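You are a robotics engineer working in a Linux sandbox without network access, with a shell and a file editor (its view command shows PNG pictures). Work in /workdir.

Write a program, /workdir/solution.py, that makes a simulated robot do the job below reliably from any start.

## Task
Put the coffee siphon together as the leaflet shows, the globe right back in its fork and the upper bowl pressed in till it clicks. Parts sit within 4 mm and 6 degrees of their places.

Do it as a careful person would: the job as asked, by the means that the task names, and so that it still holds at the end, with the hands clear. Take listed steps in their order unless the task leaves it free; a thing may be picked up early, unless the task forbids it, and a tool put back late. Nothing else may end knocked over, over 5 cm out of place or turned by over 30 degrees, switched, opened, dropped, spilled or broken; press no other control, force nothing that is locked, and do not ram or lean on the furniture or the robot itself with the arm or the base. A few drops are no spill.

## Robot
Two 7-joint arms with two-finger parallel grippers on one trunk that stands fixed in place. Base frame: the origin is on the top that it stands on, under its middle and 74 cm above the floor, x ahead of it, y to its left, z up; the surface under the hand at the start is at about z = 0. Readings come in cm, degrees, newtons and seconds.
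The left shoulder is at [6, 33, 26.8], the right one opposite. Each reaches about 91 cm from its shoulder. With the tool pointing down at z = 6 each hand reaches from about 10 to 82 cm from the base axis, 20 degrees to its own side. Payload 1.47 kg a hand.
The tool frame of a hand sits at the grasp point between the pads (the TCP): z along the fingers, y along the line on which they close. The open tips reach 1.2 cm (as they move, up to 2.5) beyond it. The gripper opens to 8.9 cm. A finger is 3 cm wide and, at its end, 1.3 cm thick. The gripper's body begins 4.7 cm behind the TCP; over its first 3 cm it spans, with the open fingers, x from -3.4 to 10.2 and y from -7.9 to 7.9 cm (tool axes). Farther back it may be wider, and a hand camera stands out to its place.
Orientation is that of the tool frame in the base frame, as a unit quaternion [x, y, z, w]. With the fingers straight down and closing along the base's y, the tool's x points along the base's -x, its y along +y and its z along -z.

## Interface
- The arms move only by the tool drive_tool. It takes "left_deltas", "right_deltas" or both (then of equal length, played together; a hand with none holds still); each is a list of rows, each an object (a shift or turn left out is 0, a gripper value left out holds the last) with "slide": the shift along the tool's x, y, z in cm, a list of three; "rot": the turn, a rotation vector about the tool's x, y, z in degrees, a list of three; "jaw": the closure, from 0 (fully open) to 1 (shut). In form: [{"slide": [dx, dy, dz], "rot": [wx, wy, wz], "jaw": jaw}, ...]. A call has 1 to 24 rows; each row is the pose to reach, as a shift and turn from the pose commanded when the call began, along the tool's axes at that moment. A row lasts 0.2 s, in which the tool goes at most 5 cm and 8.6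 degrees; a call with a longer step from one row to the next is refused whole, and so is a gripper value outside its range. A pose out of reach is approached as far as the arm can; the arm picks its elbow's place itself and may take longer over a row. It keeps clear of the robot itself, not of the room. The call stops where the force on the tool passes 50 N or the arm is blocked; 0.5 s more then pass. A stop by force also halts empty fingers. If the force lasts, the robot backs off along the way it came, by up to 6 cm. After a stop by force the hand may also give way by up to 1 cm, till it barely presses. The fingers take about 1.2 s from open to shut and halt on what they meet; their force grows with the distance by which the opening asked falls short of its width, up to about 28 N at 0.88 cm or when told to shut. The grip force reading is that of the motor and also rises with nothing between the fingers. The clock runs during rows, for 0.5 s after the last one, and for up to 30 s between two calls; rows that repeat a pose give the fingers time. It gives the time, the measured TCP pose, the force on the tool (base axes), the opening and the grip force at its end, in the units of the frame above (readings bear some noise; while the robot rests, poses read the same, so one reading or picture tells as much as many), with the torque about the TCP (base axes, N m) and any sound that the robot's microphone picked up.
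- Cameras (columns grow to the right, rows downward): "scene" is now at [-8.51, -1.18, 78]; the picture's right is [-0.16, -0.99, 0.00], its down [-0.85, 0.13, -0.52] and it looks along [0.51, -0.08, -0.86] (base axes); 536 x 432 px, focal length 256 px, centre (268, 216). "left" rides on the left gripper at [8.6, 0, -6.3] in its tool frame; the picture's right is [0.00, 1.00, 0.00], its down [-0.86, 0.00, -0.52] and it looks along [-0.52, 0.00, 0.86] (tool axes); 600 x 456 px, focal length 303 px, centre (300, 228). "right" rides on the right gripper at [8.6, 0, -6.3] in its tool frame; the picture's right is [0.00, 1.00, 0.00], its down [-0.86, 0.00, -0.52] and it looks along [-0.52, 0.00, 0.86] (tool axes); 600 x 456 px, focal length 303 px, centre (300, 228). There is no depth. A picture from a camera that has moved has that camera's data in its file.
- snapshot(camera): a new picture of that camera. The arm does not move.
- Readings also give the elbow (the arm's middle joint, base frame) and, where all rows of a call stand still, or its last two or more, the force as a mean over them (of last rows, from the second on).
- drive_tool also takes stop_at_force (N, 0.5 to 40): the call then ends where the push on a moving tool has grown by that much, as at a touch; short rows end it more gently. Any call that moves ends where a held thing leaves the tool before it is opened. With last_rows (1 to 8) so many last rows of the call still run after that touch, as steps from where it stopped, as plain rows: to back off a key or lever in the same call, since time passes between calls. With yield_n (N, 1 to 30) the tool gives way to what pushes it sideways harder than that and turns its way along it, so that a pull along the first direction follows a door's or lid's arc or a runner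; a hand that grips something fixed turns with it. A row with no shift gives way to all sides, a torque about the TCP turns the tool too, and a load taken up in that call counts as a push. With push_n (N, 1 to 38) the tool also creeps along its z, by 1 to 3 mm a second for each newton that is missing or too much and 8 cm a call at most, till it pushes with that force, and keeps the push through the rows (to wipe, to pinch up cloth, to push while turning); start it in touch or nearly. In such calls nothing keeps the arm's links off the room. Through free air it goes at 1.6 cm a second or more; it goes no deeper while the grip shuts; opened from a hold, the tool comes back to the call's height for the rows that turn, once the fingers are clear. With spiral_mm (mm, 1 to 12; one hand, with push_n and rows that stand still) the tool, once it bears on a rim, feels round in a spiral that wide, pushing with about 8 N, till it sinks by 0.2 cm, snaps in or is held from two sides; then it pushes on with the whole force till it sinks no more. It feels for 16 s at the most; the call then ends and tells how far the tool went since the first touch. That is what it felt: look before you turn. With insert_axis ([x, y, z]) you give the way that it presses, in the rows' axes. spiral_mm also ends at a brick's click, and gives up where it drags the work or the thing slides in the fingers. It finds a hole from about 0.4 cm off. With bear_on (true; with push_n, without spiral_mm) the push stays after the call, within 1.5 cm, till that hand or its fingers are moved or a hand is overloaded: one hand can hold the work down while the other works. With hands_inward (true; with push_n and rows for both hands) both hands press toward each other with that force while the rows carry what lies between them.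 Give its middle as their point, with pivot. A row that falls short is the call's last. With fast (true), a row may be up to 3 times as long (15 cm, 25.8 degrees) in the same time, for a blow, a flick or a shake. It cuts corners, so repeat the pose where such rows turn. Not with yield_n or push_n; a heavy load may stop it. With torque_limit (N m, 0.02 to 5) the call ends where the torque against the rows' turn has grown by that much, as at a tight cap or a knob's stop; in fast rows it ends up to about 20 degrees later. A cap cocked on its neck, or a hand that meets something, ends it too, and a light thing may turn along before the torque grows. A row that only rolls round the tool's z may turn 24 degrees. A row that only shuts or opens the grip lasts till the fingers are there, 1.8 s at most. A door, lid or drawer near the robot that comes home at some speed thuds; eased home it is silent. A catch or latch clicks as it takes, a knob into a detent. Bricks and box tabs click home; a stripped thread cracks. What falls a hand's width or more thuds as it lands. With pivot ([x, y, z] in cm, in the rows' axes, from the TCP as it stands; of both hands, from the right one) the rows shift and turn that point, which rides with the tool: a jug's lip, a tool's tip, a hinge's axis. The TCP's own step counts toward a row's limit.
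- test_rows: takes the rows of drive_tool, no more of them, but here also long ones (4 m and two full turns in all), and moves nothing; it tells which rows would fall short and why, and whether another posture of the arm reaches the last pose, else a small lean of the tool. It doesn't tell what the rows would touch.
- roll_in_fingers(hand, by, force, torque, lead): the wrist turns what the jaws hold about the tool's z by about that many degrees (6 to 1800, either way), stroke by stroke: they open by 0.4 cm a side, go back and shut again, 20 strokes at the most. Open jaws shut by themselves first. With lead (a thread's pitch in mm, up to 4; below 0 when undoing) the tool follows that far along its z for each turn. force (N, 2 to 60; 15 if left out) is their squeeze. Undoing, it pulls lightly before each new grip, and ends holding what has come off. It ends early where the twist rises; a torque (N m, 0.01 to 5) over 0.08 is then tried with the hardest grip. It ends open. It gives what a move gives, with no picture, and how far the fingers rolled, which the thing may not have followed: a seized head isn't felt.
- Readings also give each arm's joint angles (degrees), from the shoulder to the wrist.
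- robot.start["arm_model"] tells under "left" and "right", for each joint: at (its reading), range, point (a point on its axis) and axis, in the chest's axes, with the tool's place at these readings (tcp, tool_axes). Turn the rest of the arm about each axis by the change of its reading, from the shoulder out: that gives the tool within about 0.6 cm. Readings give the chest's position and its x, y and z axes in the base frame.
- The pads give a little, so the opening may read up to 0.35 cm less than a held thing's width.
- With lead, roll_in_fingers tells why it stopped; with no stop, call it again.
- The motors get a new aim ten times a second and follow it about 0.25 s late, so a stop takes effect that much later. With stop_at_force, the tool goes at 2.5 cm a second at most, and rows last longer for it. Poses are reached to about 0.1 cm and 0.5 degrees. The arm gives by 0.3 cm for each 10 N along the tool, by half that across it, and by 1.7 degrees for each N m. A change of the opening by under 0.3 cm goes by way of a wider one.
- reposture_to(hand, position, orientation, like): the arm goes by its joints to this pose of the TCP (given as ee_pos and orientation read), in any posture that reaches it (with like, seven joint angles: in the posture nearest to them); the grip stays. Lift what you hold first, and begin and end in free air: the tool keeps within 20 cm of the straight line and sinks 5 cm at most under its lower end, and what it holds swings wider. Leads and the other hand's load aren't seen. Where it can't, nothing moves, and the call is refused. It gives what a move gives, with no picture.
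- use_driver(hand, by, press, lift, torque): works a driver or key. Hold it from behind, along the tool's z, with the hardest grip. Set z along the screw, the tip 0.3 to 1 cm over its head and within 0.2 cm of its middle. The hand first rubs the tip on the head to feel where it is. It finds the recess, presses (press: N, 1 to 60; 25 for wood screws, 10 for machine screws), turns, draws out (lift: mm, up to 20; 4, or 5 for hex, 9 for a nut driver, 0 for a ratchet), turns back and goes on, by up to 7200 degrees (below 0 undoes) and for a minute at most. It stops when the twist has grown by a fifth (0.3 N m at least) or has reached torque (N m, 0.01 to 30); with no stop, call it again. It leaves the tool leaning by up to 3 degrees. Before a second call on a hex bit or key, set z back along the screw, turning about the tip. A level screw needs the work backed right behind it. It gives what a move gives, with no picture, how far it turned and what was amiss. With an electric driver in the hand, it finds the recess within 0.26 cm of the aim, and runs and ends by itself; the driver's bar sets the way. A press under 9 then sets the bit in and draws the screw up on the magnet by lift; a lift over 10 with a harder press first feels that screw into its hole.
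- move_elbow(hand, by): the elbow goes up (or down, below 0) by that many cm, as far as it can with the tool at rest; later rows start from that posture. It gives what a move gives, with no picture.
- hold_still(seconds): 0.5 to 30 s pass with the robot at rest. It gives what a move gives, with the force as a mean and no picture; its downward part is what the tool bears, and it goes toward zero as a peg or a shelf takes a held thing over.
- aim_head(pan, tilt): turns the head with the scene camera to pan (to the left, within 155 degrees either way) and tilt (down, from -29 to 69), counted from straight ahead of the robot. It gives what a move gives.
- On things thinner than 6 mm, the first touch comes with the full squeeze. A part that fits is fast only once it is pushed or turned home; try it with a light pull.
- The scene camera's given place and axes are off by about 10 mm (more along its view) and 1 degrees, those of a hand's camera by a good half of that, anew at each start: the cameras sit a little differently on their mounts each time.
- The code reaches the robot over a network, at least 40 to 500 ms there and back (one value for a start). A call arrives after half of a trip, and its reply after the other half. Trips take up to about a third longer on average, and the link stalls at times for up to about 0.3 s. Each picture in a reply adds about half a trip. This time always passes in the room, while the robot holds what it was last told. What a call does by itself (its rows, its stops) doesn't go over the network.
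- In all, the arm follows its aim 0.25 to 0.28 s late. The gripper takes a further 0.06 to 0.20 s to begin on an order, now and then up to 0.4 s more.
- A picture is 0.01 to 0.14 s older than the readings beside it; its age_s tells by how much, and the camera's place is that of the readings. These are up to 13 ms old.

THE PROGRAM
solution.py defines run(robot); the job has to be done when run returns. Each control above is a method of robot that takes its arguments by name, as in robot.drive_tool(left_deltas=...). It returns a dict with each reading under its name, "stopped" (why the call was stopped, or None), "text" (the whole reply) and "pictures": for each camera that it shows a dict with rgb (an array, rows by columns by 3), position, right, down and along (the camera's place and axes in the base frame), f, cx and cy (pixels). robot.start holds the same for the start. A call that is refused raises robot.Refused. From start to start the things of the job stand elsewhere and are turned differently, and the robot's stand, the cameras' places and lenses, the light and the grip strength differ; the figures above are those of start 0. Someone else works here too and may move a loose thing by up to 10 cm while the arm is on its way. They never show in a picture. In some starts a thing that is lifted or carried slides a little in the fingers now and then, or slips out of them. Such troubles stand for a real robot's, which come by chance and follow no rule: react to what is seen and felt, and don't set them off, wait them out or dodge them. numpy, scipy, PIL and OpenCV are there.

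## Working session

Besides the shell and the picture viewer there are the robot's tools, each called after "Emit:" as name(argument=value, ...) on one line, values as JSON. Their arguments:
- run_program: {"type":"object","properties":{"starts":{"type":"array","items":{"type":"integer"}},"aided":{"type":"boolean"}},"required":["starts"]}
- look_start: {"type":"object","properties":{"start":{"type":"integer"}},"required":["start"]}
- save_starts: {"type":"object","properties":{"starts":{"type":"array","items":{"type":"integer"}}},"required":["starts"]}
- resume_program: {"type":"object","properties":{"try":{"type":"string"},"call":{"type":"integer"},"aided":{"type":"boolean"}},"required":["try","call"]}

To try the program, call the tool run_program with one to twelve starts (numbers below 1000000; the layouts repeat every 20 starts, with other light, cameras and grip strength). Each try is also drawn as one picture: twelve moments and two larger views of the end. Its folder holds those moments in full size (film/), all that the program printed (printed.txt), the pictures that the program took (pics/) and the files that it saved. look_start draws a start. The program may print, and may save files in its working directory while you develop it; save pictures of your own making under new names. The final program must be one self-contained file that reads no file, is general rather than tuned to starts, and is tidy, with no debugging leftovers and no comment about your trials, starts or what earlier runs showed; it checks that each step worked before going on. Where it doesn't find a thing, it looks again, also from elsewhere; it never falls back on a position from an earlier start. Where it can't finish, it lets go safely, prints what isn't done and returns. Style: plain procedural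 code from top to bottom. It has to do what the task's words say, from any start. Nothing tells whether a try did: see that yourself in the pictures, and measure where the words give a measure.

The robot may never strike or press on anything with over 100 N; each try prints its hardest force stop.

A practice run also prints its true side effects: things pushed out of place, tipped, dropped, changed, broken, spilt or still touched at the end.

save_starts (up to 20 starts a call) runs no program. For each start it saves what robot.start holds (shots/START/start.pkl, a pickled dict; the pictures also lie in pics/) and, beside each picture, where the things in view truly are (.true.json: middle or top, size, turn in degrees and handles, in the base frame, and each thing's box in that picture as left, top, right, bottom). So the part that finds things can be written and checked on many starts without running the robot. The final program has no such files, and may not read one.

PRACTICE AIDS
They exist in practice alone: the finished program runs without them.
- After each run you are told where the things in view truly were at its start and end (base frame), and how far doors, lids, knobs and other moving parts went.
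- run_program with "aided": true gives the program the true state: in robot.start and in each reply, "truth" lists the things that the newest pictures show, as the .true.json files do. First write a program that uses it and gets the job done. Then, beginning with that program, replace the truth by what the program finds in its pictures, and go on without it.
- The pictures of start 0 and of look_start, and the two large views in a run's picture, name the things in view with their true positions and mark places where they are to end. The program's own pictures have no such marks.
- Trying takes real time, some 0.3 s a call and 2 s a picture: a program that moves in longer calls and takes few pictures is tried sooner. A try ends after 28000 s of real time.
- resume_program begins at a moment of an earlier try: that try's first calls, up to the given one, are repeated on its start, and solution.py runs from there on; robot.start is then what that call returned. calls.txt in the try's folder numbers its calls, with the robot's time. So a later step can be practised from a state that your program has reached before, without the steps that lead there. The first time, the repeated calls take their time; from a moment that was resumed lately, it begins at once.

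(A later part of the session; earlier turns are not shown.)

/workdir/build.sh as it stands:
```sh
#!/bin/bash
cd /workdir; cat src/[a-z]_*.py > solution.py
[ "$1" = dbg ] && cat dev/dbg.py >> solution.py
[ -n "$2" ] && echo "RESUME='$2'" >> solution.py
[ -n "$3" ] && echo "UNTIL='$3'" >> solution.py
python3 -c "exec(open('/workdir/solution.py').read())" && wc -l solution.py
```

```bash
cd /workdir; cat dev/dbg.py dev/load.py dev/ev.py dev/t_mock.py dev/t_drop.py dev/ed.py
```

```text
# ======== DEV ONLY
import pickle,time,builtins
np.set_printoptions(precision=2,suppress=True,linewidth=200,legacy='1.25')
NAMES={'siphon stand':'stand','spirit burner':'burner','glass globe':'globe','filter rod':'rod','siphon lid':'lid','upper bowl':'bowl','leaflet':'leaflet','wooden bowl rest':'rest'}
TRUTH={};N=[0];LAST=[0];LOG=[];T0=time.time();VERB=[0]
def P(*a):
    with open('log.txt','a') as f: builtins.print(f"[{N[0]} t{state['reading']['time_s']:.0f} p{len(LOG)}]",*a,file=f)
def print(*a):
    P('##',*a); builtins.print(N[0],*a)
    if 'Trouble' in a[0]: save(f't{N[0]}')
def rd(h):
    r=state['reading']; return f"w{r[h+'_gripper_width']} g{r[h+'_grip_force']} F{r[h+'_force']} M{r[h+'_moment']} z{r[h+'_ee_pos'][2]}"
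def txt(r): return [l for l in r['text'].split('\n') if l and not l.startswith(('left_','right_','chest','head','time','left joints','right joints','stopped'))]
_call=call
def call(control,**a):
    try: r=_call(control,**a)
    except Trouble as e:
        h=a.get('hand')
        if h:
            q=np.linspace(joints(h),a['like'],15); T=chain(h,q)[0][:,:3,3]; u=unit(T[-1]-T[0])
            P('REFUSED',h,joints(h).round(),np.round(a['like']),f'sink {min(T[0,2],T[-1,2])-T[:,2].min():.1f} dev {np.linalg.norm(np.cross(T-T[0],u),axis=1).max():.1f} self {arm_gap(h,q,{}).min():.1f}',T[0],T[-1],str(e)[25:120])
        raise
    finally: pass
    N[0]+=1; LAST[0]=r
    for t in r.get('truth') or []: TRUTH[NAMES.get(t['name'],t['name'])]=t
    if control=='reposture_to' and (abs(joints(a['hand'])-a['like']).max()>60 or np.linalg.norm(np.diff(chain(a['hand'],[joints(a['hand']),a['like']])[1][:,3],axis=0))>4): P('POSTURE off',a['hand'],joints(a['hand']).round(),np.round(a['like']))
    h=a.get('hand') or ('left' if 'left_deltas' in a else 'right')
    if control in('drive_tool','reposture_to','hold_still') and (r.get('stopped') or txt(r) or VERB[0]): P('   ',control,h,rd(h),str(r.get('stopped'))[:90],txt(r))
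    return r
_look=snapshot
def snapshot(c):
    p=_look(c); q=dict(p); q['image']=None; q['rgb']=cv2.imencode('.png',LAST[0]['pictures'][c]['rgb'])[1]
    LOG.append(dict(pic=q,things=dict(state['things']),truth=dict(TRUTH),held=state['held'],errors=dict(state['errors']),done=list(state['done']),reading={k:v for k,v in state['reading'].items() if k not in('pictures','text')})); return p
def tr(n,T=None):
    if n not in TRUTH or (T is None and n not in state['things']): return ''
    t=TRUTH[n]; T=state['things'][n] if T is None else T
    return f"err{centre_of(n,T)-np.array(t['centre'])} tilt {angle_between(T[:3,2],UP):.1f}/{t['tilt']}"
SUP=[None]
_fit=fit
def fit(*a,**k):
    r=_fit(*a,**k); SUP[0]=r; return r
def sup(): return ' '.join(f'{n}:{s:.2f}/{c:.0f}' for n,(s,c) in SUP[0][1].items())
def wrap(name,before=None,after=None):
    f=globals()[name]
    def g(*a,**k):
        b=before(*a,**k) if before else None
        try: r=f(*a,**k)
        except Trouble as e:
            if name in('confirm','measure'): P('  ',name,'raised',sup())
            raise
        if after: after(r,b,*a,**k)
        return r
    globals()[name]=g
def tilt_of(p): return np.degrees(np.arctan2(-p[0,2],-p[2,2]))
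def save(tag): pickle.dump({k:v for k,v in state.items() if k!='robot'},open(f'state_{tag}.pkl','wb'))
wrap('survey',None,lambda r,b:P('survey',state['done'],' '.join(f"{n}{centre_of(n,T).round(1)}@{angle_between(T[:3,2],UP):.0f}" for n,T in state['things'].items()),f'real {time.time()-T0:.0f}'))
wrap('install',lambda n:(P('INSTALL',n,f'real {time.time()-T0:.0f}'),save(N[0])))
wrap('take',lambda n,pl:pl and P(' take',n,pl[0][1],f"cost {pl[0][0]:.1f} tilt {tilt_of(pl[0][2]['pose']):.0f} w {pl[0][3][2]:.1f}"),lambda r,b,n,pl:P('  lifted',rd(state['held'][0])))
wrap('confirm',lambda p,n:state['things'][n],lambda r,b,p,n:P('  confirm',sup(),centre_of(n,state['things'][n])-centre_of(n,b),tr(n)))
wrap('bring',None,lambda r,b,w:P('  brought',f'{r[0][0]:.1f}',r[0][2] if np.isscalar(r[0][2]) else r[0][2][:3,3],rd(state['held'][0])))
wrap('measure',lambda p,first:(state['held'][2],state['things'][HOST[state['held'][1]]]),lambda r,b,p,first:P('  measure',r,len(p),sup(),'slid',to_twist(state['held'][2]@inverse(b[0]))[[0,1,2,4]] if 0 else to_twist(inverse(b[0])@state['held'][2])[[0,1,2,4]],'host',(state['things'][HOST[state['held'][1]]]-b[1])[:3,3],tr(state['held'][1])))
wrap('insert',None,lambda r,b,spin:P('  insert',r,rd(state['held'][0]),'off',to_twist(inverse(way_in(state['held'][1],state['held'][2],spin)[3])@state['things'][state['held'][1]])[:5]))
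wrap('in_place',None,lambda r,b,p,n:P('  in_place',n,r,len(p),sup(),centre_of(n,SUP[0][0][n])-centre_of(n,seat(n)),f"{angle_between(SUP[0][0][n][:3,2],UP):.1f}",tr(n,SUP[0][0][n])))
wrap('follow_globe',None,lambda r,b,p:P('  follow_globe',len(p),sup(),f'creep {creep():.2f}'))
wrap('ways_to_push',None,lambda r,b:P(' PUSH',len(r),f'creep {creep():.2f}'))
wrap('press_home',lambda h:VERB.__setitem__(0,1),lambda r,b,h:VERB.__setitem__(0,0))
wrap('move_aside',None,lambda r,b,*a:P(' aside',a,r))
wrap('recognise',None,lambda r,b,p,n,c,*a,**k:(not r or state['troubles']) and c and P('  recognise',n,r,len(c),sup()))
wrap('examine',None,lambda r,b,p,n,l:P('  examined',n,n in state['things'] and centre_of(n,state['things'][n]),sup(),tr(n),TRUTH.get(n,{}).get('centre')))
wrap('seems_gone',None,lambda r,b,p,n:r and P('  seems_gone',n,[q['camera'] for q in p],sup(),tr(n)))
DROPS={}
_take=take
def take(n,pl):
    _take(n,pl)
    if DROPS.get(n):
        DROPS[n]-=1; h=state['held'][0]; rng=np.random.default_rng(N[0]+int(state['reading']['time_s']*100)); T=tool_pose(h); w=opening(h)
        for _ in range(200):
            v=np.r_[rng.uniform(-3,3,2),rng.uniform(-.3,1.5)]; r=rng.uniform(-4.5,4.5,3)
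            poses=np.array([shift(*v*k)@T@turn(*r*k) for k in range(1,6)])
            q,ok=follow(h,joints(h)[None],poses[None])
            if ok[0] and world_gap(moved(poses,carried_balls(h,w+1.5)),surroundings(n)).min()>2 and arm_gap(h,q[0],surroundings(n)).min()>1.5: break
        else: poses=np.array([T]*5)
        rows=[dict(slide=d[:3].tolist(),rot=d[3:].tolist()) for d in [to_twist(inverse(T)@p) for p in poses]]; rows[1]['jaw']=float(np.clip(1-(w+1.5)/OPEN,0,1))
        r=call('drive_tool',**{h+'_deltas':rows}); state['aim'][h]=tool_pose(h) if r['stopped'] else poses[-1]
        call('drive_tool',**{h+'_deltas':[dict(jaw=rows[1]['jaw'])]}); pause(1); set_opening(h,0); P('DROPPED',n,tool_pose(h)[:3,3]); check_hold()
_run=run
def run(robot):
    try:
        if RESUME:
            state.update(pickle.load(open(RESUME,'rb')),robot=robot,reading=robot.start,sounds=[]); N[0]=int(RESUME.split('_')[-1][:-4].lstrip('t')); state['troubles']=[]; state.setdefault('doubted',set()); state.setdefault('missed',set())
            while len(state['troubles'])<MOST_TROUBLES:
                try:
                    if state['troubles'] or '_t' in RESUME.split('/')[-1] : take_stock()
                    assemble()
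                    break
                except Trouble as e: print(f'Trouble: {e}'); state['troubles'].append(1)
                except ZeroDivisionError: break
        else: _run(robot)
    finally:
        pickle.dump(LOG,open('log.pkl','wb')); P(f'real {time.time()-T0:.0f}')
_install=install
def install(n):
    _install(n); (n==UNTIL) and 1/0
RESUME=None;UNTIL=None
MOST_TROUBLES=8;MOST_ALIKE=3
import sys,glob,pickle,json,time
sys.path.insert(0,'/workdir/dev')
for _f in sorted(glob.glob('/workdir/src/[a-z]_*.py')): exec(compile(open(_f).read(),_f,'exec'))
np.set_printoptions(precision=2, suppress=True, linewidth=170)
def start_of(s): return pickle.load(open(f'/workdir/shots/{s}/start.pkl','rb'))
def truth_of(s):
    T={}
    for c in ['scene','left','right']:
        for t in json.load(open(f'/workdir/shots/{s%20}/pics/000_{c}.true.json'))['things']: T[t['name']]=t
    return T
exec(open('/workdir/dev/truth.py').read())
from mont import mont
def load_data(d):
    D=pickle.load(open(d+'/data.pkl','rb')); st=D['start']
    state.clear(); state.update(arms={h:arm_model(st['arm_model'][h],np.array(st['chest position'])) for h in HANDS},booked={},held=None,done=[],reading=st,plans=0,errors={c:np.zeros(6) for c in ('scene','left','right')})
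    pics=[]
    for l in D['log']:
        state['reading']=l['reading']; p=as_picture(l['cam'],l['pic']); p['tag']=l['tag']; p['rgb']=l['pic']['rgb']; p['reading']=l['reading']; pics.append(p)
    return D,pics
def overlay(p,things,names=None,z=2,crop=None,gain=1.4):
    im=cv2.resize(np.clip(p['rgb'][...,::-1]*float(gain),0,255).astype('uint8'),None,fx=z,fy=z,interpolation=cv2.INTER_CUBIC); allp=[]
    for n in names or things:
        i=contours([p],n,things)[0]; px=project(p,apply(things[n],SHAPES[n]['edges'][i,0]))[0]
        for u,v in (px+.5)*z-.5: cv2.circle(im,(int(round(u)),int(round(v))),1 if z>2 else 0,(0,0,255) if z>2 else (0,255,255),-1)
    if crop:
        c=(project(p,np.array([crop[0]]))[0][0]*z).astype(int); h=crop[1]
        im=cv2.copyMakeBorder(im,h,h,h,h,cv2.BORDER_CONSTANT); c=np.clip(c,0,[600*z,456*z]); im=im[c[1]:c[1]+2*h,c[0]:c[0]+2*h]
    return im

def load_log(d):
    L=pickle.load(open(d+'/log.pkl','rb'))
    for l in L: l['pic']['rgb']=cv2.imdecode(l['pic']['rgb'],1); l['pic']['image']=cv2.GaussianBlur(l['pic']['rgb'].astype('float32'),(0,0),.6)
    state['errors']=dict(L[-1]['errors']); return L

def load_state(f): state.clear(); state.update(pickle.load(open(f,'rb'))); state.setdefault('sounds',[]); state.setdefault('missed',set())
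def at(l): state.update(things=dict(l['things']),held=l['held'],errors=dict(l['errors']),done=list(l['done']),reading=l['reading']); state['aim']={h:tool_pose(h) for h in HANDS}
# truth offsets over time from log.pkl
exec(open('/workdir/dev/load.py').read())
def offs(tr):
    if 'stand' not in tr: return ''
    s=tr['stand']; F=shift(*s['centre'][:2])@turn(z=s['yaw']-90)@shift(2.0); out=f"st{s['centre'][:2]}{s['yaw']:.0f} "
    for n,z in zip(PARTS,(3.7,12.5,18.4,20.6,29.0)):
        if n in tr:
            d=apply(inverse(F),np.array([tr[n]['centre']]))[0]-[0,0,z]
            if np.linalg.norm(d)<3: out+=f"{n}({d[0]:+.2f},{d[1]:+.2f},{d[2]:+.1f},{tr[n]['tilt']}) "
    return out
if __name__=='__main__':
  for d in sys.argv[2:]:
    L=pickle.load(open(d+'/log.pkl','rb')); last=None
    for k,l in enumerate(L):
        o=offs(l['truth'])
        if sys.argv[1]=='all' and o!=last: print(k,l['held'] and l['held'][1],o)
        last=o
    print(d[-12:],o)
exec(open('/workdir/dev/load.py').read())
REF=pickle.load(open('dev/ref.pkl','rb'))
class Mock:
    class Refused(Exception): pass
    def __init__(s,st):
        s.start=st; s.q={h:np.array(st[h+'_joint angles'],float) for h in HANDS}; s.w={h:8.9 for h in HANDS}; s.t=0; s.n=0; s.T={}; s.mingap=9
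        for h in HANDS:
            T=shift(*st[h+'_ee_pos']); T[:3,:3]=Rotation.from_quat(st[h+'_orientation']).as_matrix(); s.T[h]=T
    def rep(s,stopped=None):
        s.n+=1; r={'time_s':s.t,'stopped':stopped,'text':'heard: snap'}
        for h in HANDS: r.update({h+'_ee_pos':s.T[h][:3,3].tolist(),h+'_orientation':Rotation.from_matrix(s.T[h][:3,:3]).as_quat().tolist(),h+'_joint angles':s.q[h].tolist(),h+'_gripper_width':s.w[h],h+'_grip_force':27,h+'_force':[0,0,0]})
        return r
    def hold_still(s,seconds): s.t+=seconds; return s.rep()
    def aim_head(s,**k): return s.rep()
    def reposture_to(s,hand,position,orientation,like):
        T=shift(*position); T[:3,:3]=Rotation.from_quat(orientation).as_matrix(); s.T[hand]=T; s.t+=1+abs(s.q[hand]-like).max()/40; s.q[hand]=np.array(like); return s.rep()
    def drive_tool(s,stop_at_force=None,**k):
        (key,rows),=k.items(); h=key[:-7]; T0=s.T[h]; s.t+=.7
        for r in rows:
            s.t+=.25
            if 'jaw' in r: s.w[h]=OPEN*(1-r['jaw']) if r['jaw']<1 else W[0]; s.t+=1; continue
            T=T0@from_twist(r['slide']+r['rot']); q,ok=solve_arm(h,T,[s.q[h]])
            if not ok[0]: print('   unreachable'); return s.rep()
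            s.q[h]=q[0]; s.T[h]=T
            if stop_at_force==3 and state['held'] and SET[0] and apply(T@inverse(state['held'][2]),SHAPES[state['held'][1]]['edges'][:,0])[:,2].min()<0.01: return s.rep('force')
        return s.rep()
W=[0];SET=[0]
def look(c): pause(); return {'pose':tool_pose(c)@CAMERA if c in HANDS else np.eye(4)}
def confirm(*a): pass
def measure(*a,**k): return True
def follow_globe(p): pass
def in_place(p,n): state['things'][n]=seat(n); return True
def tilt_of(p): return np.degrees(np.arctan2(-p[0,2],-p[2,2]))
_take=take
def take(n,pl):
    if pl: W[0]=pl[0][2]['width']; print(f"| {n} {pl[0][1][0]} t{tilt_of(pl[0][2]['pose']):.0f} c{pl[0][0]:.1f}",end=' ',flush=True)
    _take(n,pl)
_sd=set_down
def set_down(sp): SET[0]=1; n=state['held'][1]; _sd(sp); SET[0]=0; print('->',centre_of(n,state['things'][n]).round(0),end=' ')
_lr=look_round
def look_round(h,m,c,*a,**k):
    r=_lr(h,m,c,*a,**k)
    if len(r)<c: print(f'VIEWS{len(r)}',end=' ')
    return r
def survey():
    if state['troubles']: raise SystemError
    overview(0); state['things']=dict(TH)
    feet = [apply(T, thing_balls(name)[:, :3]) for name, T in state["things"].items()]
    feet = np.concatenate(feet + [column_balls(hand)[:, :3] for hand in HANDS] + [[[0, 0, 0]]])
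    state["table"] = feet[feet[:, 2] < 1, :2].tolist()
if __name__=='__main__':
  for L in map(int,sys.argv[1:]):
    D=pickle.load(open(REF[L]['dir']+'/data.pkl','rb')); TH=REF[L]['things']; R=Mock(D['start']); t=time.time(); print(L,end=' ')
    try: run(R)
    except SystemError: pass
    print(f'   calls {R.n} sim {R.t:.0f} cpu {time.time()-t:.0f}',flush=True)
exec(open('/workdir/dev/load.py').read())
import re as _re
only=sys.argv[1].split(',')
for d in sorted(glob.glob('runs/023_*')):
    txt=open(d+'/log.txt').read()
    ev=[(int(a),int(p),n) for a,p,n in _re.findall(r'\[(\d+) t\d+ p(\d+)\] ## Trouble: the (\w+) is no longer',txt) if n in only]
    if not ev: continue
    L=load_log(d)
    for call_no,p,n in ev:
        b=int(_re.search(r'p(\d+)\] +recognise stand',txt[txt.index(f'[{call_no} t'):]).group(1))
        load_state(f'{d}/state_t{call_no}.pkl'); at(L[b-1]); state['things'].pop(n,None)
        pics=[l['pic'] for l in L[p:b]]; t=np.array(L[b-1]['truth'][n]['centre'])
        g=guesses(pics,n,12)
        e=[np.linalg.norm(centre_of(n,T)-t) for s,T in g]; k=next((i for i,x in enumerate(e) if x<2.5),None)
        ok=find(pics,n,[])
        print(d[-2:],n,t,L[b-1]['truth'][n]['tilt'],'rank',k,np.round([s for s,T in g[:4]],2),ok,ok and centre_of(n,state['things'][n])-t,ok and round(angle_between(state['things'][n][:3,2],UP)),flush=True)
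    del L
def sub(p,a,b):
    p='/workdir/'+p; s=open(p).read(); assert s.count(a)==1,(p,s.count(a),a); open(p,'w').write(s.replace(a,b))
def block(p,a,b,new):
    p='/workdir/'+p; s=open(p).read(); i=s.index(a); j=s.index(b,i+1) if b else len(s); open(p,'w').write(s[:i]+new+s[j:])
```

```bash
cd /workdir; (OMP_NUM_THREADS=1 OPENBLAS_NUM_THREADS=1 python3 dev/t_mock.py 0 1 2 3 4 5 6 7 8 9 > /tmp/m1.txt 2>&1 &); OMP_NUM_THREADS=1 OPENBLAS_NUM_THREADS=1 timeout 560 python3 dev/t_mock.py 10 11 12 13 14 15 16 17 18 19 > /tmp/m2.txt 2>&1; cat /tmp/m1.txt /tmp/m2.txt
```

```text
0 | burner l t42 c5.9 | globe r t-0 c2.1 | bowl l t90 c8.1 -> [ 54. -27.   2.] | bowl r t75 c3.6 | rod r t-0 c2.1 | lid r t-0 c2.1 The siphon is put together.
   calls 305 sim 449 cpu 27
1 | burner r t-66 c5.6 | globe r t-0 c2.2 | bowl r t75 c8.9 | rod r t-0 c2.3 | lid r t-0 c2.6 The siphon is put together.
   calls 304 sim 444 cpu 22
2 | burner r t42 c5.4 | globe r t-0 c1.7 | bowl r t-75 c2.6 | rod r t-0 c2.5 | lid r t-0 c2.5 The siphon is put together.
   calls 299 sim 443 cpu 20
3 | burner r t42 c6.2 | globe r t-0 c2.7 | bowl l t90 c4.7 -> [24. -9.  2.] | bowl l t75 c2.9 | rod r t-0 c2.6 | lid r t-0 c4.4 The siphon is put together.
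   calls 307 sim 449 cpu 30
4 | burner r t42 c6.6 | globe r t-0 c2.0 | bowl r t-90 c10.5 -> [ 57. -30.   2.] | bowl r t-75 c2.4 | rod r t-0 c2.6 | lid l t-0 c3.1 The siphon is put together.
   calls 308 sim 445 cpu 22
5 | burner r t42 c5.9 | globe r t-0 c1.7 | bowl l t-75 c3.4 | rod r t-0 c1.4 | lid l t-0 c2.4 The siphon is put together.
   calls 286 sim 413 cpu 17
6 | burner r t42 c7.6 | globe r t-0 c3.0 | bowl l t75 c2.8 | rod l t-0 c4.4 | lid r t-0 c3.0 The siphon is put together.
   calls 275 sim 391 cpu 16
7 | burner r t42 c8.1 -> [24. 21.  2.] | burner l t42 c8.3 | globe r t-0 c6.8 | bowl r t75 c5.0 | rod r t-0 c4.0 | lid r t20 c7.3 The siphon is put together.
   calls 324 sim 469 cpu 49
8 | burner r t42 c5.5 | globe r t-0 c2.0 | bowl l t55 c8.6 | rod r t-0 c4.9 | lid r t-0 c1.9 The siphon is put together.
   calls 274 sim 393 cpu 23
9 | burner r t42 c5.4 | globe r t-0 c1.8 | bowl r t-75 c5.0 | rod r t-0 c1.5 | lid r t-0 c1.8 The siphon is put together.
   calls 269 sim 382 cpu 24
10 | burner l t42 c6.2 | globe r t-0 c2.7 | bowl l t-75 c3.8 | rod r t-0 c2.6 | lid r t-0 c2.2 The siphon is put together.
   calls 300 sim 436 cpu 38
11 | burner l t42 c5.7 | globe r t-0 c1.9 | bowl l t-95 c6.4 | rod r t-0 c2.6 | lid r t-0 c2.5 The siphon is put together.
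   calls 281 sim 395 cpu 31
12 | burner l t42 c5.6 | globe r t-0 c3.0 | bowl r t55 c3.2 | rod r t-0 c1.6 | lid r t-0 c2.3 The siphon is put together.
   calls 269 sim 385 cpu 21
13 | burner r t42 c5.6 | globe r t-0 c2.6 | bowl r t70 c6.3 | rod r t-0 c1.6 | lid l t-0 c3.2 The siphon is put together.
   calls 290 sim 420 cpu 27
14 | burner r t42 c5.7 | globe r t-0 c2.9 | bowl l t105 c8.7 -> [ 45. -30.   2.] | bowl r t-75 c3.0 | rod r t-0 c2.6 | lid l t-0 c3.0 The siphon is put together.
   calls 304 sim 442 cpu 27
15 | burner r t42 c6.7 | globe r t-0 c3.2 | bowl l t70 c14.0 -> [ 51. -30.   2.] | bowl r t75 c2.6 | rod r t-0 c1.9 | lid r t-0 c2.1 The siphon is put together.
   calls 303 sim 441 cpu 48
16 | burner l t42 c6.1 | globe l t-0 c2.7 | bowl l t75 c3.3 | rod r t-0 c3.1 | lid l t-0 c4.4 The siphon is put together.
   calls 282 sim 404 cpu 31
17 | burner r t42 c5.1 | globe r t-0 c2.0 | bowl r t75 c3.0 | rod r t-0 c2.3 | lid r t-0 c1.8 The siphon is put together.
   calls 286 sim 418 cpu 20
18 | burner l t42 c7.2 | globe l t-0 c4.7 | bowl l t75 c3.2 | rod l t-0 c1.7 | lid l t-0 c2.0 The siphon is put together.
   calls 279 sim 385 cpu 28
19 | globe l t20 c8.6 -> [ 21. -15.   6.] | burner r t42 c5.5 | globe l t-0 c3.9 | bowl l t-75 c2.7 | rod r t-0 c2.6 | lid r t-0 c2.1 The siphon is put together.
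   calls 300 sim 433 cpu 33
```

```bash
cd /workdir; ./build.sh dbg; cp -r src src_v3
```

```text
2033 solution.py
```

Emit:
run_program(starts=[69,70,71,72,73,74,75,76,77,78,79,80], aided=true)

```text
start 69: the program ran to its end; ended at 685 s after 452 calls; force stops 0; side effects: none; picture: runs/024_start69/film.png
truly, at the start (base frame, cm): siphon stand middle [39.2, -18.0, 8.9], turned -138.0 degrees; spirit burner middle [56.7, -7.4, 2.3], turned 84.0 degrees; glass globe middle [62.1, -22.5, 5.6], turned 45.0 degrees; filter rod middle [16.9, 3.3, 12.1], turned 147.0 degrees; siphon lid middle [47.8, 4.1, 1.6], turned -124.0 degrees; upper bowl middle [25.1, 5.4, 2.7], turned 104.0 degrees; wooden bowl rest middle [20.6, 0.8, 5.2], turned 147.0 degrees; leaflet middle [48.2, -58.9, 13.3], turned 121.0 degrees
truly, at the end (base frame, cm): siphon stand middle [39.2, -18.0, 8.9], turned -138.0 degrees; spirit burner middle [37.9, -16.4, 3.7], turned 55.0 degrees; glass globe middle [37.8, -16.4, 12.5], turned 58.0 degrees; siphon lid middle [37.8, -16.5, 29.0], turned -149.0 degrees; upper bowl middle [37.8, -16.4, 18.4], turned -127.0 degrees
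247 Trouble: the rod is not where it was.
451 The siphon is put together.

start 70: the program ran to its end; ended at 618 s after 389 calls; force stops 0; side effects: none; picture: runs/024_start70/film.png
truly, at the start (base frame, cm): siphon stand middle [56.5, -8.7, 8.9], turned -136.0 degrees; spirit burner middle [42.1, 11.4, 2.3], turned 39.0 degrees; glass globe middle [47.2, -29.5, 5.6], turned -42.0 degrees; filter rod middle [23.9, -7.1, 12.1], turned 153.0 degrees; siphon lid middle [33.7, 2.7, 1.6], turned -75.0 degrees; upper bowl middle [44.8, -17.2, 2.5], turned 59.0 degrees; wooden bowl rest middle [27.9, -9.2, 5.2], turned 153.0 degrees; leaflet middle [40.5, -50.5, 13.3], turned 129.0 degrees
truly, at the end (base frame, cm): siphon stand middle [56.5, -8.7, 8.9], turned -136.0 degrees; spirit burner middle [55.1, -7.3, 3.7], turned 65.0 degrees; glass globe middle [55.0, -7.1, 12.5], turned -14.0 degrees; siphon lid middle [55.0, -7.1, 29.0], turned -99.0 degrees; upper bowl middle [55.0, -7.1, 18.4], turned 158.0 degrees; leaflet middle [40.5, -50.5, 13.3], turned 129.0 degrees
389 The siphon is put together.

start 71: the program ran to its end; ended at 766 s after 444 calls; force stops 0; side effects: none; picture: runs/024_start71/film.png
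truly, at the start (base frame, cm): siphon stand middle [42.1, 8.8, 8.9], turned 26.0 degrees; spirit burner middle [64.4, -16.5, 2.3], turned -27.0 degrees; glass globe middle [48.7, -15.8, 5.6], turned 1.0 degrees; filter rod middle [25.4, 2.0, 12.1], turned 142.0 degrees; siphon lid middle [60.9, -7.1, 1.6], turned -104.0 degrees; upper bowl middle [20.8, -6.9, 2.5], turned -132.0 degrees; wooden bowl rest middle [28.9, -0.8, 5.2], turned 142.0 degrees; leaflet middle [41.3, -56.1, 13.3], turned 149.0 degrees
truly, at the end (base frame, cm): siphon stand middle [42.0, 3.7, 8.9], turned 27.0 degrees; spirit burner middle [42.9, 2.0, 3.7], turned -79.0 degrees; glass globe middle [42.9, 1.9, 12.5], turned 11.0 degrees; siphon lid middle [42.8, 1.9, 29.0], turned -87.0 degrees; upper bowl middle [42.9, 1.9, 18.4], turned -5.0 degrees; leaflet middle [41.3, -56.1, 13.3], turned 149.0 degrees
75 Trouble: the stand is not where it was.
444 The siphon is put together.

start 72: the program ran to its end; ended at 538 s after 381 calls; force stops 0; side effects: none; picture: runs/024_start72/film.png
truly, at the start (base frame, cm): siphon stand middle [33.4, -21.8, 8.9], turned -149.0 degrees; spirit burner middle [47.1, -6.5, 2.3], turned 84.0 degrees; glass globe middle [55.0, -21.1, 5.6], turned 36.0 degrees; filter rod middle [16.1, 3.9, 12.1], turned 134.0 degrees; siphon lid middle [21.9, 15.2, 1.6], turned -50.0 degrees; upper bowl middle [46.3, 6.2, 2.5], turned -161.0 degrees; leaflet middle [34.8, -53.9, 13.3], turned 140.0 degrees; wooden bowl rest middle [19.2, 0.6, 5.2], turned 134.0 degrees
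truly, at the end (base frame, cm): siphon stand middle [33.4, -21.8, 8.9], turned -149.0 degrees; spirit burner middle [32.4, -20.0, 3.7], turned 69.0 degrees; glass globe middle [32.4, -20.1, 12.5], turned 49.0 degrees; siphon lid middle [32.4, -20.1, 29.0], turned -89.0 degrees; upper bowl middle [32.4, -20.1, 18.4], turned 58.0 degrees; leaflet middle [34.8, -53.9, 13.3], turned 140.0 degrees
381 The siphon is put together.

start 73: the program ran to its end; ended at 606 s after 408 calls; force stops 0; side effects: none; picture: runs/024_start73/film.png
truly, at the start (base frame, cm): siphon stand middle [37.7, -13.2, 8.9], turned -28.0 degrees; spirit burner middle [57.2, -15.9, 2.3], turned -83.0 degrees; glass globe middle [43.2, -32.7, 5.6], turned -65.0 degrees; filter rod middle [17.5, -0.7, 12.1], turned 135.0 degrees; siphon lid middle [49.5, -1.1, 1.6], turned 70.0 degrees; upper bowl middle [26.1, 5.0, 2.5], turned -123.0 degrees; leaflet middle [30.1, -58.0, 13.3], turned 136.0 degrees; wooden bowl rest middle [20.7, -3.9, 5.2], turned 135.0 degrees
truly, at the end (base frame, cm): siphon stand middle [37.7, -13.2, 8.9], turned -28.0 degrees; spirit burner middle [36.8, -14.9, 3.7], turned -30.0 degrees; glass globe middle [36.7, -15.0, 12.5], turned -46.0 degrees; siphon lid middle [36.7, -15.0, 29.0], turned 54.0 degrees; upper bowl middle [36.7, -15.0, 18.4], turned -137.0 degrees; leaflet middle [30.1, -58.0, 13.3], turned 136.0 degrees
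407 The siphon is put together.

start 74: the program ran to its end; ended at 773 s after 421 calls; force stops 0; side effects: none; picture: runs/024_start74/film.png
truly, at the start (base frame, cm): siphon stand middle [38.2, -11.3, 8.9], turned 135.0 degrees; spirit burner middle [54.3, -28.7, 2.3], turned 43.0 degrees; glass globe middle [39.0, -29.6, 5.6], turned 142.0 degrees; filter rod middle [24.3, 15.4, 12.1], turned 143.0 degrees; siphon lid middle [47.9, 3.8, 1.6], turned 123.0 degrees; upper bowl middle [34.6, 4.1, 2.5], turned 144.0 degrees; wooden bowl rest middle [28.0, 12.7, 5.2], turned 143.0 degrees; leaflet middle [34.5, -54.6, 13.3], turned 138.0 degrees
truly, at the end (base frame, cm): siphon stand middle [38.2, -11.3, 8.9], turned 135.0 degrees; spirit burner middle [39.6, -9.9, 3.7], turned 66.0 degrees; glass globe middle [39.5, -9.9, 12.5], turned -167.0 degrees; siphon lid middle [39.6, -9.9, 29.0], turned 98.0 degrees; upper bowl middle [39.5, -9.9, 18.4], turned -149.0 degrees; leaflet middle [34.5, -54.6, 13.3], turned 138.0 degrees
421 The siphon is put together.

start 75: the program ran to its end; ended at 854 s after 530 calls; force stops 0; side effects: none; picture: runs/024_start75/film.png
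truly, at the start (base frame, cm): siphon stand middle [37.8, -18.3, 8.9], turned -43.0 degrees; spirit burner middle [48.2, -6.1, 2.3], turned -35.0 degrees; glass globe middle [57.6, -25.4, 5.6], turned 170.0 degrees; filter rod middle [15.9, 1.4, 12.1], turned 131.0 degrees; siphon lid middle [36.4, 10.9, 1.6], turned -97.0 degrees; upper bowl middle [13.9, -7.9, 2.8], turned 123.0 degrees; leaflet middle [36.5, -52.8, 13.3], turned 132.0 degrees; wooden bowl rest middle [18.9, -2.0, 5.2], turned 131.0 degrees
truly, at the end (base frame, cm): siphon stand middle [37.8, -18.3, 8.9], turned -43.0 degrees; spirit burner middle [36.5, -19.8, 3.7], turned -41.0 degrees; glass globe middle [36.3, -19.9, 12.5], turned 166.0 degrees; siphon lid middle [36.3, -19.9, 29.0], turned -82.0 degrees; upper bowl middle [36.3, -19.9, 18.4], turned -139.0 degrees; leaflet middle [36.5, -52.8, 13.3], turned 132.0 degrees
201 Trouble: the bowl did not come clear.
529 The siphon is put together.

start 76: the program ran to its end; ended at 619 s after 425 calls; force stops 0; side effects: none; picture: runs/024_start76/film.png
truly, at the start (base frame, cm): siphon stand middle [29.5, -15.3, 8.9], turned 49.0 degrees; spirit burner middle [62.8, -18.5, 2.3], turned -177.0 degrees; glass globe middle [44.0, -22.3, 5.6], turned 133.0 degrees; filter rod middle [20.9, 8.8, 12.1], turned 135.0 degrees; siphon lid middle [17.2, -0.4, 1.6], turned -135.0 degrees; upper bowl middle [53.8, 4.2, 2.5], turned 133.0 degrees; leaflet middle [35.1, -52.6, 13.3], turned 135.0 degrees; wooden bowl rest middle [24.0, 5.7, 5.2], turned 135.0 degrees
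truly, at the end (base frame, cm): siphon stand middle [29.5, -15.3, 8.9], turned 49.0 degrees; spirit burner middle [31.1, -16.5, 3.7], turned 131.0 degrees; glass globe middle [31.0, -16.6, 12.5], turned -169.0 degrees; siphon lid middle [31.1, -16.6, 29.0], turned -112.0 degrees; upper bowl middle [31.0, -16.6, 18.4], turned -57.0 degrees; leaflet middle [35.1, -52.6, 13.3], turned 135.0 degrees
424 The siphon is put together.

start 77: the program ran to its end; ended at 569 s after 393 calls; force stops 0; side effects: none; picture: runs/024_start77/film.png
truly, at the start (base frame, cm): siphon stand middle [33.0, -18.0, 8.9], turned 169.0 degrees; spirit burner middle [60.4, -25.8, 2.3], turned -74.0 degrees; glass globe middle [47.7, -30.3, 5.6], turned -61.0 degrees; filter rod middle [16.1, 4.3, 12.1], turned 149.0 degrees; siphon lid middle [43.4, 5.0, 1.6], turned -141.0 degrees; upper bowl middle [52.3, 0.5, 2.5], turned 12.0 degrees; leaflet middle [38.4, -56.5, 13.3], turned 134.0 degrees; wooden bowl rest middle [19.9, 2.0, 5.2], turned 149.0 degrees
truly, at the end (base frame, cm): siphon stand middle [33.0, -18.0, 8.9], turned 169.0 degrees; spirit burner middle [33.4, -16.0, 3.7], turned -25.0 degrees; glass globe middle [33.5, -15.9, 12.5], turned -26.0 degrees; siphon lid middle [33.4, -15.8, 29.0], turned -163.0 degrees; upper bowl middle [33.5, -15.9, 18.4], turned -119.0 degrees; leaflet middle [38.4, -56.5, 13.3], turned 134.0 degrees
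392 The siphon is put together.

start 78: the program ran to its end; ended at 791 s after 421 calls; force stops 0; side effects: none; picture: runs/024_start78/film.png
truly, at the start (base frame, cm): siphon stand middle [22.7, 9.6, 8.9], turned 34.0 degrees; spirit burner middle [13.0, 1.7, 2.3], turned -144.0 degrees; glass globe middle [20.1, -15.3, 5.6], turned -129.0 degrees; filter rod middle [43.5, 22.1, 12.1], turned 24.0 degrees; siphon lid middle [43.7, 2.3, 1.6], turned -148.0 degrees; upper bowl middle [54.7, 3.2, 2.5], turned 122.0 degrees; wooden bowl rest middle [39.5, 20.2, 5.2], turned 24.0 degrees
truly, at the end (base frame, cm): siphon stand middle [22.7, 9.6, 8.9], turned 34.0 degrees; spirit burner middle [23.9, 8.0, 3.7], turned -177.0 degrees; glass globe middle [23.8, 7.9, 12.5], turned 13.0 degrees; siphon lid middle [23.9, 8.0, 29.0], turned -114.0 degrees; upper bowl middle [23.8, 7.9, 18.4], turned -99.0 degrees
420 The siphon is put together.

start 79: the program ran to its end; ended at 846 s after 542 calls; force stops 0; side effects: none; picture: runs/024_start79/film.png
truly, at the start (base frame, cm): siphon stand middle [44.2, -15.3, 8.9], turned -50.0 degrees; spirit burner middle [57.0, -1.8, 2.3], turned -104.0 degrees; glass globe middle [55.5, -26.6, 5.6], turned 135.0 degrees; filter rod middle [25.8, 8.9, 12.1], turned 122.0 degrees; siphon lid middle [31.3, 19.7, 1.6], turned 152.0 degrees; upper bowl middle [37.9, 0.0, 2.5], turned 120.0 degrees; wooden bowl rest middle [28.3, 5.1, 5.2], turned 122.0 degrees
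truly, at the end (base frame, cm): siphon stand middle [44.2, -15.3, 8.9], turned -50.0 degrees; spirit burner middle [42.7, -16.6, 3.7], turned -59.0 degrees; glass globe middle [42.6, -16.5, 12.5], turned -45.0 degrees; siphon lid middle [42.5, -16.5, 29.0], turned 103.0 degrees; upper bowl middle [42.6, -16.5, 18.4], turned 59.0 degrees
94 Trouble: the burner is no longer in the fingers.
539 The siphon is put together.

start 80: the program ran to its end; ended at 1155 s after 616 calls; force stops 0; side effects: none; picture: runs/024_start80/film.png
truly, at the start (base frame, cm): siphon stand middle [36.4, -17.7, 8.9], turned 53.0 degrees; spirit burner middle [44.7, -6.9, 2.3], turned 21.0 degrees; glass globe middle [55.6, -23.6, 5.6], turned 129.0 degrees; filter rod middle [24.0, 10.1, 12.1], turned 128.0 degrees; siphon lid middle [46.2, 5.3, 1.6], turned 172.0 degrees; upper bowl middle [24.9, -5.0, 2.8], turned -155.0 degrees; wooden bowl rest middle [26.8, 6.5, 5.2], turned 128.0 degrees; leaflet middle [39.5, -48.3, 13.3], turned 133.0 degrees
truly, at the end (base frame, cm): siphon stand middle [36.4, -17.7, 8.9], turned 53.0 degrees; spirit burner middle [37.9, -18.8, 3.7], turned 43.0 degrees; glass globe middle [37.9, -19.0, 12.5], turned 123.0 degrees; siphon lid middle [37.9, -18.9, 29.0], turned 145.0 degrees; upper bowl middle [37.9, -19.0, 18.4], turned -94.0 degrees; leaflet middle [39.5, -48.3, 13.3], turned 133.0 degrees
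338 Trouble: the bowl does not go in.
616 The siphon is put together.
```

```bash
cd /workdir; python3 dev/ev.py end runs/024_*; for s in 69 75 80; do echo == $s; grep -n -B14 -A8 "Trouble" runs/024_start$s/log.txt | cut -c1-250; done
```

```text
/024_start69 st[39.2, -18.0]-138 burner(+0.06,-0.10,+0.0,0) globe(+0.13,-0.03,+0.0,0) bowl(+0.13,-0.03,+0.0,0) rod(+0.05,+0.04,+0.0,0) lid(+0.05,+0.04,+0.0,0) 
/024_start70 st[56.5, -8.7]-136 burner(-0.02,+0.03,+0.0,0) globe(+0.19,-0.03,+0.0,0) bowl(+0.19,-0.03,+0.0,0) rod(+0.19,-0.03,+0.0,0) lid(+0.19,-0.03,+0.0,0) 
/024_start71 st[42.0, 3.7]27 burner(-0.08,+0.03,+0.0,0) globe(+0.01,-0.02,+0.0,0) bowl(+0.01,-0.02,+0.0,0) rod(-0.03,-0.10,+0.0,0) lid(-0.03,-0.10,+0.0,0) 
/024_start72 st[33.4, -21.8]-149 burner(+0.06,-0.07,+0.0,0) globe(-0.03,-0.02,+0.0,0) bowl(-0.03,-0.02,+0.0,0) rod(-0.03,-0.02,+0.0,0) lid(-0.03,-0.02,+0.0,0) 
/024_start73 st[37.7, -13.2]-28 burner(-0.08,+0.00,+0.0,0) globe(+0.06,-0.04,+0.0,0) bowl(+0.06,-0.04,+0.0,0) rod(+0.11,-0.13,+0.0,0) lid(+0.06,-0.04,+0.0,0) 
/024_start74 st[38.2, -11.3]135 burner(-0.02,+0.00,+0.0,0) globe(-0.09,+0.07,+0.0,0) bowl(-0.09,+0.07,+0.0,0) rod(-0.02,+0.14,+0.0,0) lid(-0.02,+0.00,+0.0,0) 
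/024_start75 st[37.8, -18.3]-43 burner(-0.02,+0.07,+0.0,0) globe(+0.19,-0.01,+0.0,0) bowl(+0.19,-0.01,+0.0,0) rod(+0.12,+0.07,+0.0,0) lid(+0.19,-0.01,+0.0,0) 
/024_start76 st[29.5, -15.3]49 burner(-0.01,+0.14,+0.0,0) globe(-0.02,+0.00,+0.0,0) bowl(-0.02,+0.00,+0.0,0) rod(+0.05,-0.07,+0.0,0) lid(+0.06,+0.07,+0.0,0) 
/024_start77 st[33.0, -18.0]169 burner(+0.04,-0.01,+0.0,0) globe(+0.16,-0.09,+0.0,0) bowl(+0.16,-0.09,+0.0,0) rod(+0.16,-0.09,+0.0,0) lid(+0.24,+0.03,+0.0,0) 
/024_start78 st[22.7, 9.6]34 burner(-0.00,+0.10,+0.0,0) globe(+0.02,-0.04,+0.0,0) bowl(+0.02,-0.04,+0.0,0) rod(+0.08,+0.04,+0.0,0) lid(-0.00,+0.10,+0.0,0) 
/024_start79 st[44.2, -15.3]-50 burner(-0.02,+0.03,+0.0,0) globe(-0.00,-0.11,+0.0,0) bowl(-0.00,-0.11,+0.0,0) rod(-0.00,-0.11,+0.0,0) lid(+0.07,-0.17,+0.0,0) 
/024_start80 st[36.4, -17.7]53 burner(-0.14,+0.02,+0.0,0) globe(-0.02,-0.14,+0.0,0) bowl(-0.02,-0.14,+0.0,0) rod(-0.02,-0.14,+0.0,0) lid(-0.08,-0.06,+0.0,0) 
== 69
32-[206 t330 p55]   measure True 3 bowl:0.73/295 globe:0.61/235 slid [-0.04 -0.09 -0.05 -0.33] host [ 0.13  0.02 -0.02] err[-0.02  0.07 -0.1 ] tilt 0.3/0
33-[213 t340 p56]   seems_gone stand ['right'] stand:0.27/197 err[-0.07  0.03 -0.02] tilt 0.0/0
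34-[218 t342 p60]   measure True 2 bowl:0.61/169 globe:0.73/117 slid [-0.01 -0.02  0.03  0.13] host [ 0.02  0.01 -0.02] err[-0.03 -0.02 -0.05] tilt 0.3/0
35-[220 t347 p60]     drive_tool right w6.0 g26.9 F[-0.8, -0.5, -1.1] M[-0.01, 0.03, 0.04] z24.06 stopped in row 15 (right hand): the force on the tool changed by as much as was asked; the ['heard: snap']
36-[222 t350 p60]     drive_tool right w6.0 g27.3 F[0.3, -0.1, -1.1] M[-0.05, 0.09, 0.02] z24.06 None []
37-[223 t350 p60]     drive_tool right w6.0 g27.5 F[-0.6, 0.1, 2.3] M[-0.06, 0.14, 0.0] z24.05 None []
38-[224 t351 p60]     drive_tool right w6.0 g27.2 F[-0.3, -0.7, 5.4] M[-0.03, 0.23, -0.02] z24.04 None []
39-[225 t353 p60]     drive_tool right w6.0 g26.9 F[0.6, -0.3, -1.8] M[-0.01, 0.04, 0.0] z24.14 None []
40-[225 t353 p60]   insert True w6.0 g26.9 F[0.6, -0.3, -1.8] M[-0.01, 0.04, 0.0] z24.14 off [-0.01 -0.01  0.06 -0.04  0.24]
41-[231 t360 p62]   follow_globe 2 stand:0.76/627 globe:0.60/150 creep 0.04
42-[231 t360 p62]   in_place bowl True 2 bowl:0.58/198 [ 0.07  0.11 -0.09] 1.2 err[ 0.13  0.15 -0.07] tilt 1.2/0
43-[239 t371 p64] INSTALL rod real 664
44-[239 t371 p64]  take rod right cost 2.8 tilt -0 w 3.9
45-[247 t382 p66]    confirm raised rod:0.21/54
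46:[247 t382 p66] ## Trouble: the rod is not where it was.
47-[296 t456 p77]   recognise stand True 1 stand:0.73/2014
48-[296 t456 p77]   recognise rest True 1 rest:0.65/1835
49-[296 t456 p77]   recognise leaflet True 1 leaflet:0.58/2399
50-[296 t456 p77]   in_place burner True 11 burner:0.58/347 [ 0.03  0.1  -0.04] 1.0 err[-0.11  0.03  0.03] tilt 1.0/0
51-[296 t456 p77]   in_place globe True 11 globe:0.69/388 [ 0.    0.05 -0.09] 0.4 err[-0.03 -0.01 -0.02] tilt 0.4/0
52-[296 t456 p77]   in_place bowl True 11 bowl:0.63/522 [ 0.01  0.05 -0.13] 0.5 err[-0.02  0.03 -0.12] tilt 0.5/0
53-[296 t456 p77]   recognise lid True 1 lid:0.82/345
54-[296 t456 p77]   recognise rod True 2 rod:0.61/304
== 75
17-[125 t192 p30]   confirm globe:0.71/153 [-0.03 -0.    0.  ] err[-0.01 -0.07 -0.01] tilt 0.0/0
18-[128 t202 p30]   lifted w5.0 g27.3 F[-0.1, -0.2, -1.2] M[0.03, -0.01, 0.0] z20.16
19-[134 t211 p31]   brought 0.0 90 w5.0 g26.8 F[-0.7, -0.2, -0.6] M[0.02, -0.02, -0.02] z23.14
20-[155 t244 p37]   measure True 3 globe:0.66/275 stand:0.76/1345 slid [-0.03 -0.03  0.03  0.27] host [-0.02 -0.03  0.01] err[ 0.04 -0.1   0.01] tilt 0.2/0
21-[164 t255 p39]   measure True 2 globe:0.72/186 stand:0.73/872 slid [-0.01 -0.01 -0.01 -0.54] host [0.03 0.03 0.01] err[ 0.03 -0.16 -0.01] tilt 0.5/0
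22-[168 t260 p39]     drive_tool right w5.0 g27.5 F[-0.6, -1.7, -0.8] M[-0.01, 0.01, 0.01] z19.3 stopped in row 3 (right hand): the force on the tool changed by as much as was asked; the  []
23-[169 t262 p39]   insert True w5.0 g27.6 F[-0.5, -2.3, 0.2] M[-0.1, 0.04, -0.03] z19.27 off [ 0.02 -0.09  0.15 -0.34 -0.09]
24-[175 t270 p41]   in_place globe True 2 globe:0.70/238 [ 0.04 -0.04 -0.02] 1.0 err[ 0.09 -0.15  0.02] tilt 1.0/0
25-[182 t280 p43] INSTALL bowl real 473
26-[182 t280 p43]  take bowl right cost 13.5 tilt 90 w 5.7
27-[185 t314 p44] REFUSED right [-27. -46. -11. 120. -14.  85.  56.] [-13. -44.   5. 122. -62.  31.  41.] sink 0.0 dev 7.4 self 13.7 [ 25.32 -56.66  46.34] [ 45.26 -42.2   69.08]  it found no way there; nothing moved
28-[192 t323 p45]   confirm bowl:0.70/149 rod:0.00/0 [ 0.08  0.17 -0.09] err[ 0.02 -0.05 -0.1 ] tilt 76.8/77
29-[195 t327 p46]   confirm bowl:0.75/152 rod:0.00/0 [0.01 0.02 0.06] err[ 0.03 -0.03 -0.04] tilt 76.7/77
30-[198 t333 p46]     drive_tool right w3.1 g28.0 F[-0.9, -1.1, -0.7] M[0.04, 0.01, 0.0] z4.4 None ["right hand out of reach, approached as far as the arm can: row 3 (row 3: the arm would meet the robot's body; short by 1.1 cm and 0.0 degrees)"]
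31:[201 t339 p46] ## Trouble: the bowl did not come clear.
32-[254 t423 p57]   recognise stand True 1 stand:0.77/2035
33-[254 t423 p57]   recognise rest True 1 rest:0.74/1770
34-[254 t423 p57]   recognise leaflet True 1 leaflet:0.62/2491
35-[254 t423 p57]   in_place burner True 11 burner:0.67/375 [ 0.09 -0.04 -0.08] 0.8 err[ 0.06 -0.11 -0.05] tilt 0.8/0
36-[254 t423 p57]   in_place globe True 11 globe:0.79/617 [ 0.02  0.02 -0.02] 0.3 err[ 0.09 -0.15  0.03] tilt 0.3/0
37-[254 t423 p57]   recognise lid True 1 lid:0.87/346
38-[254 t423 p57]   recognise rod True 1 rod:0.65/278
39-[254 t423 p57]   recognise bowl True 8 bowl:0.61/411
== 80
37-[217 t443 p51]   brought 0.0 0 w5.9 g27.5 F[-0.2, 0.3, -0.4] M[-0.03, -0.05, -0.02] z36.81
38-[234 t470 p56]   measure False 3 bowl:0.29/307 globe:0.72/187 slid [-0.  0. -0. -0.] host [0. 0. 0.] err[ 4.59 -3.35 -2.75] tilt 0.3/63
39-[241 t486 p58]   brought 0.0 0 w5.9 g27.4 F[0.2, 0.8, -0.7] M[-0.01, 0.02, -0.01] z36.84
40-[258 t513 p63]   measure True 3 bowl:0.33/302 globe:0.69/205 slid [  0.17  -0.02  -0.48 -12.24] host [-0.02 -0.09 -0.01] err[ 5.09 -3.77 -2.82] tilt 12.0/63
41-[264 t528 p65]   measure False 2 bowl:0.31/225 globe:0.66/159 slid [ 0. -0.  0. -0.] host [0. 0. 0.] err[ 4.55 -3.41 -4.12] tilt 0.4/75
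42-[264 t528 p65]   insert False w5.9 g27.2 F[-0.1, 0.0, -0.6] M[-0.01, 0.0, 0.01] z26.3 off [ 0.06 -0.13  2.49 -0.34 -0.22]
43-[272 t546 p67]   brought 0.0 0 w5.9 g27.6 F[-0.5, 0.3, -1.4] M[-0.04, -0.03, -0.02] z36.8
44-[293 t582 p72]   measure True 3 bowl:0.34/264 globe:0.68/205 slid [ 0.94 -0.1  -0.28 11.17] host [ 0.03  0.   -0.04] err[ 2.46 -1.97 -0.43] tilt 11.1/45
45-[296 t592 p72]     drive_tool right w5.9 g27.8 F[-1.2, 0.5, -0.6] M[-0.02, -0.02, -0.04] z30.83 stopped in row 7 (right hand): the force on the tool changed by as much as was asked; the  []
46-[297 t594 p72]   insert False w5.9 g27.9 F[-1.2, -0.2, -1.1] M[0.01, -0.03, 0.0] z30.84 off [-0.06  0.04  8.    0.1   0.03]
47-[305 t608 p74]   brought 0.0 0 w5.9 g27.6 F[0.4, 1.1, -0.8] M[-0.04, -0.01, 0.0] z35.84
48-[325 t644 p79]   measure True 3 bowl:0.37/220 globe:0.68/207 slid [-0.27  0.01 -0.81 12.78] host [-0.07  0.06  0.02] err[ 1.13 -0.9   0.32] tilt 12.7/34
49-[330 t655 p79]     drive_tool right w5.9 g27.4 F[0.6, -0.7, 0.8] M[0.03, -0.01, -0.02] z31.38 stopped in row 7 (right hand): the force on the tool changed by as much as was asked; the  []
50-[331 t657 p79]   insert False w5.9 g27.3 F[-0.2, -0.1, 0.4] M[0.03, 0.02, -0.01] z31.38 off [0.   0.08 8.07 0.01 0.3 ]
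51:[338 t672 p80] ## Trouble: the bowl does not go in.
52-[365 t720 p87]   recognise stand True 1 stand:0.75/1261
53-[365 t720 p87]   recognise rest True 1 rest:0.75/1108
54-[365 t720 p87]   recognise leaflet True 1 leaflet:0.65/1173
55-[365 t720 p87]   in_place burner True 7 burner:0.64/254 [-0.04  0.04 -0.13] 1.4 err[ 0.08 -0.01 -0.08] tilt 1.4/0
56-[365 t720 p87]   in_place globe True 7 globe:0.76/379 [-0.06 -0.04 -0.05] 0.1 err[0.06 0.11 0.01] tilt 0.1/0
57-[365 t720 p87]   recognise lid True 1 lid:0.86/213
58-[365 t720 p87]   recognise rod True 1 rod:0.64/182
59-[365 t720 p87] survey ['burner', 'globe'] stand[ 36.4 -17.6   8.9]@0 rest[26.9  6.6  5.2]@0 leaflet[ 39.5 -48.5  13.3]@0 burner[ 38.  -18.8   3.7]@0 lid[46.2  5.4  1.5]@0 globe[ 38.  -18.9  12.6]@0 rod[24.1 10.1 12. ]@0 bowl[ 37.6 -19.   40.5]@0 r
```

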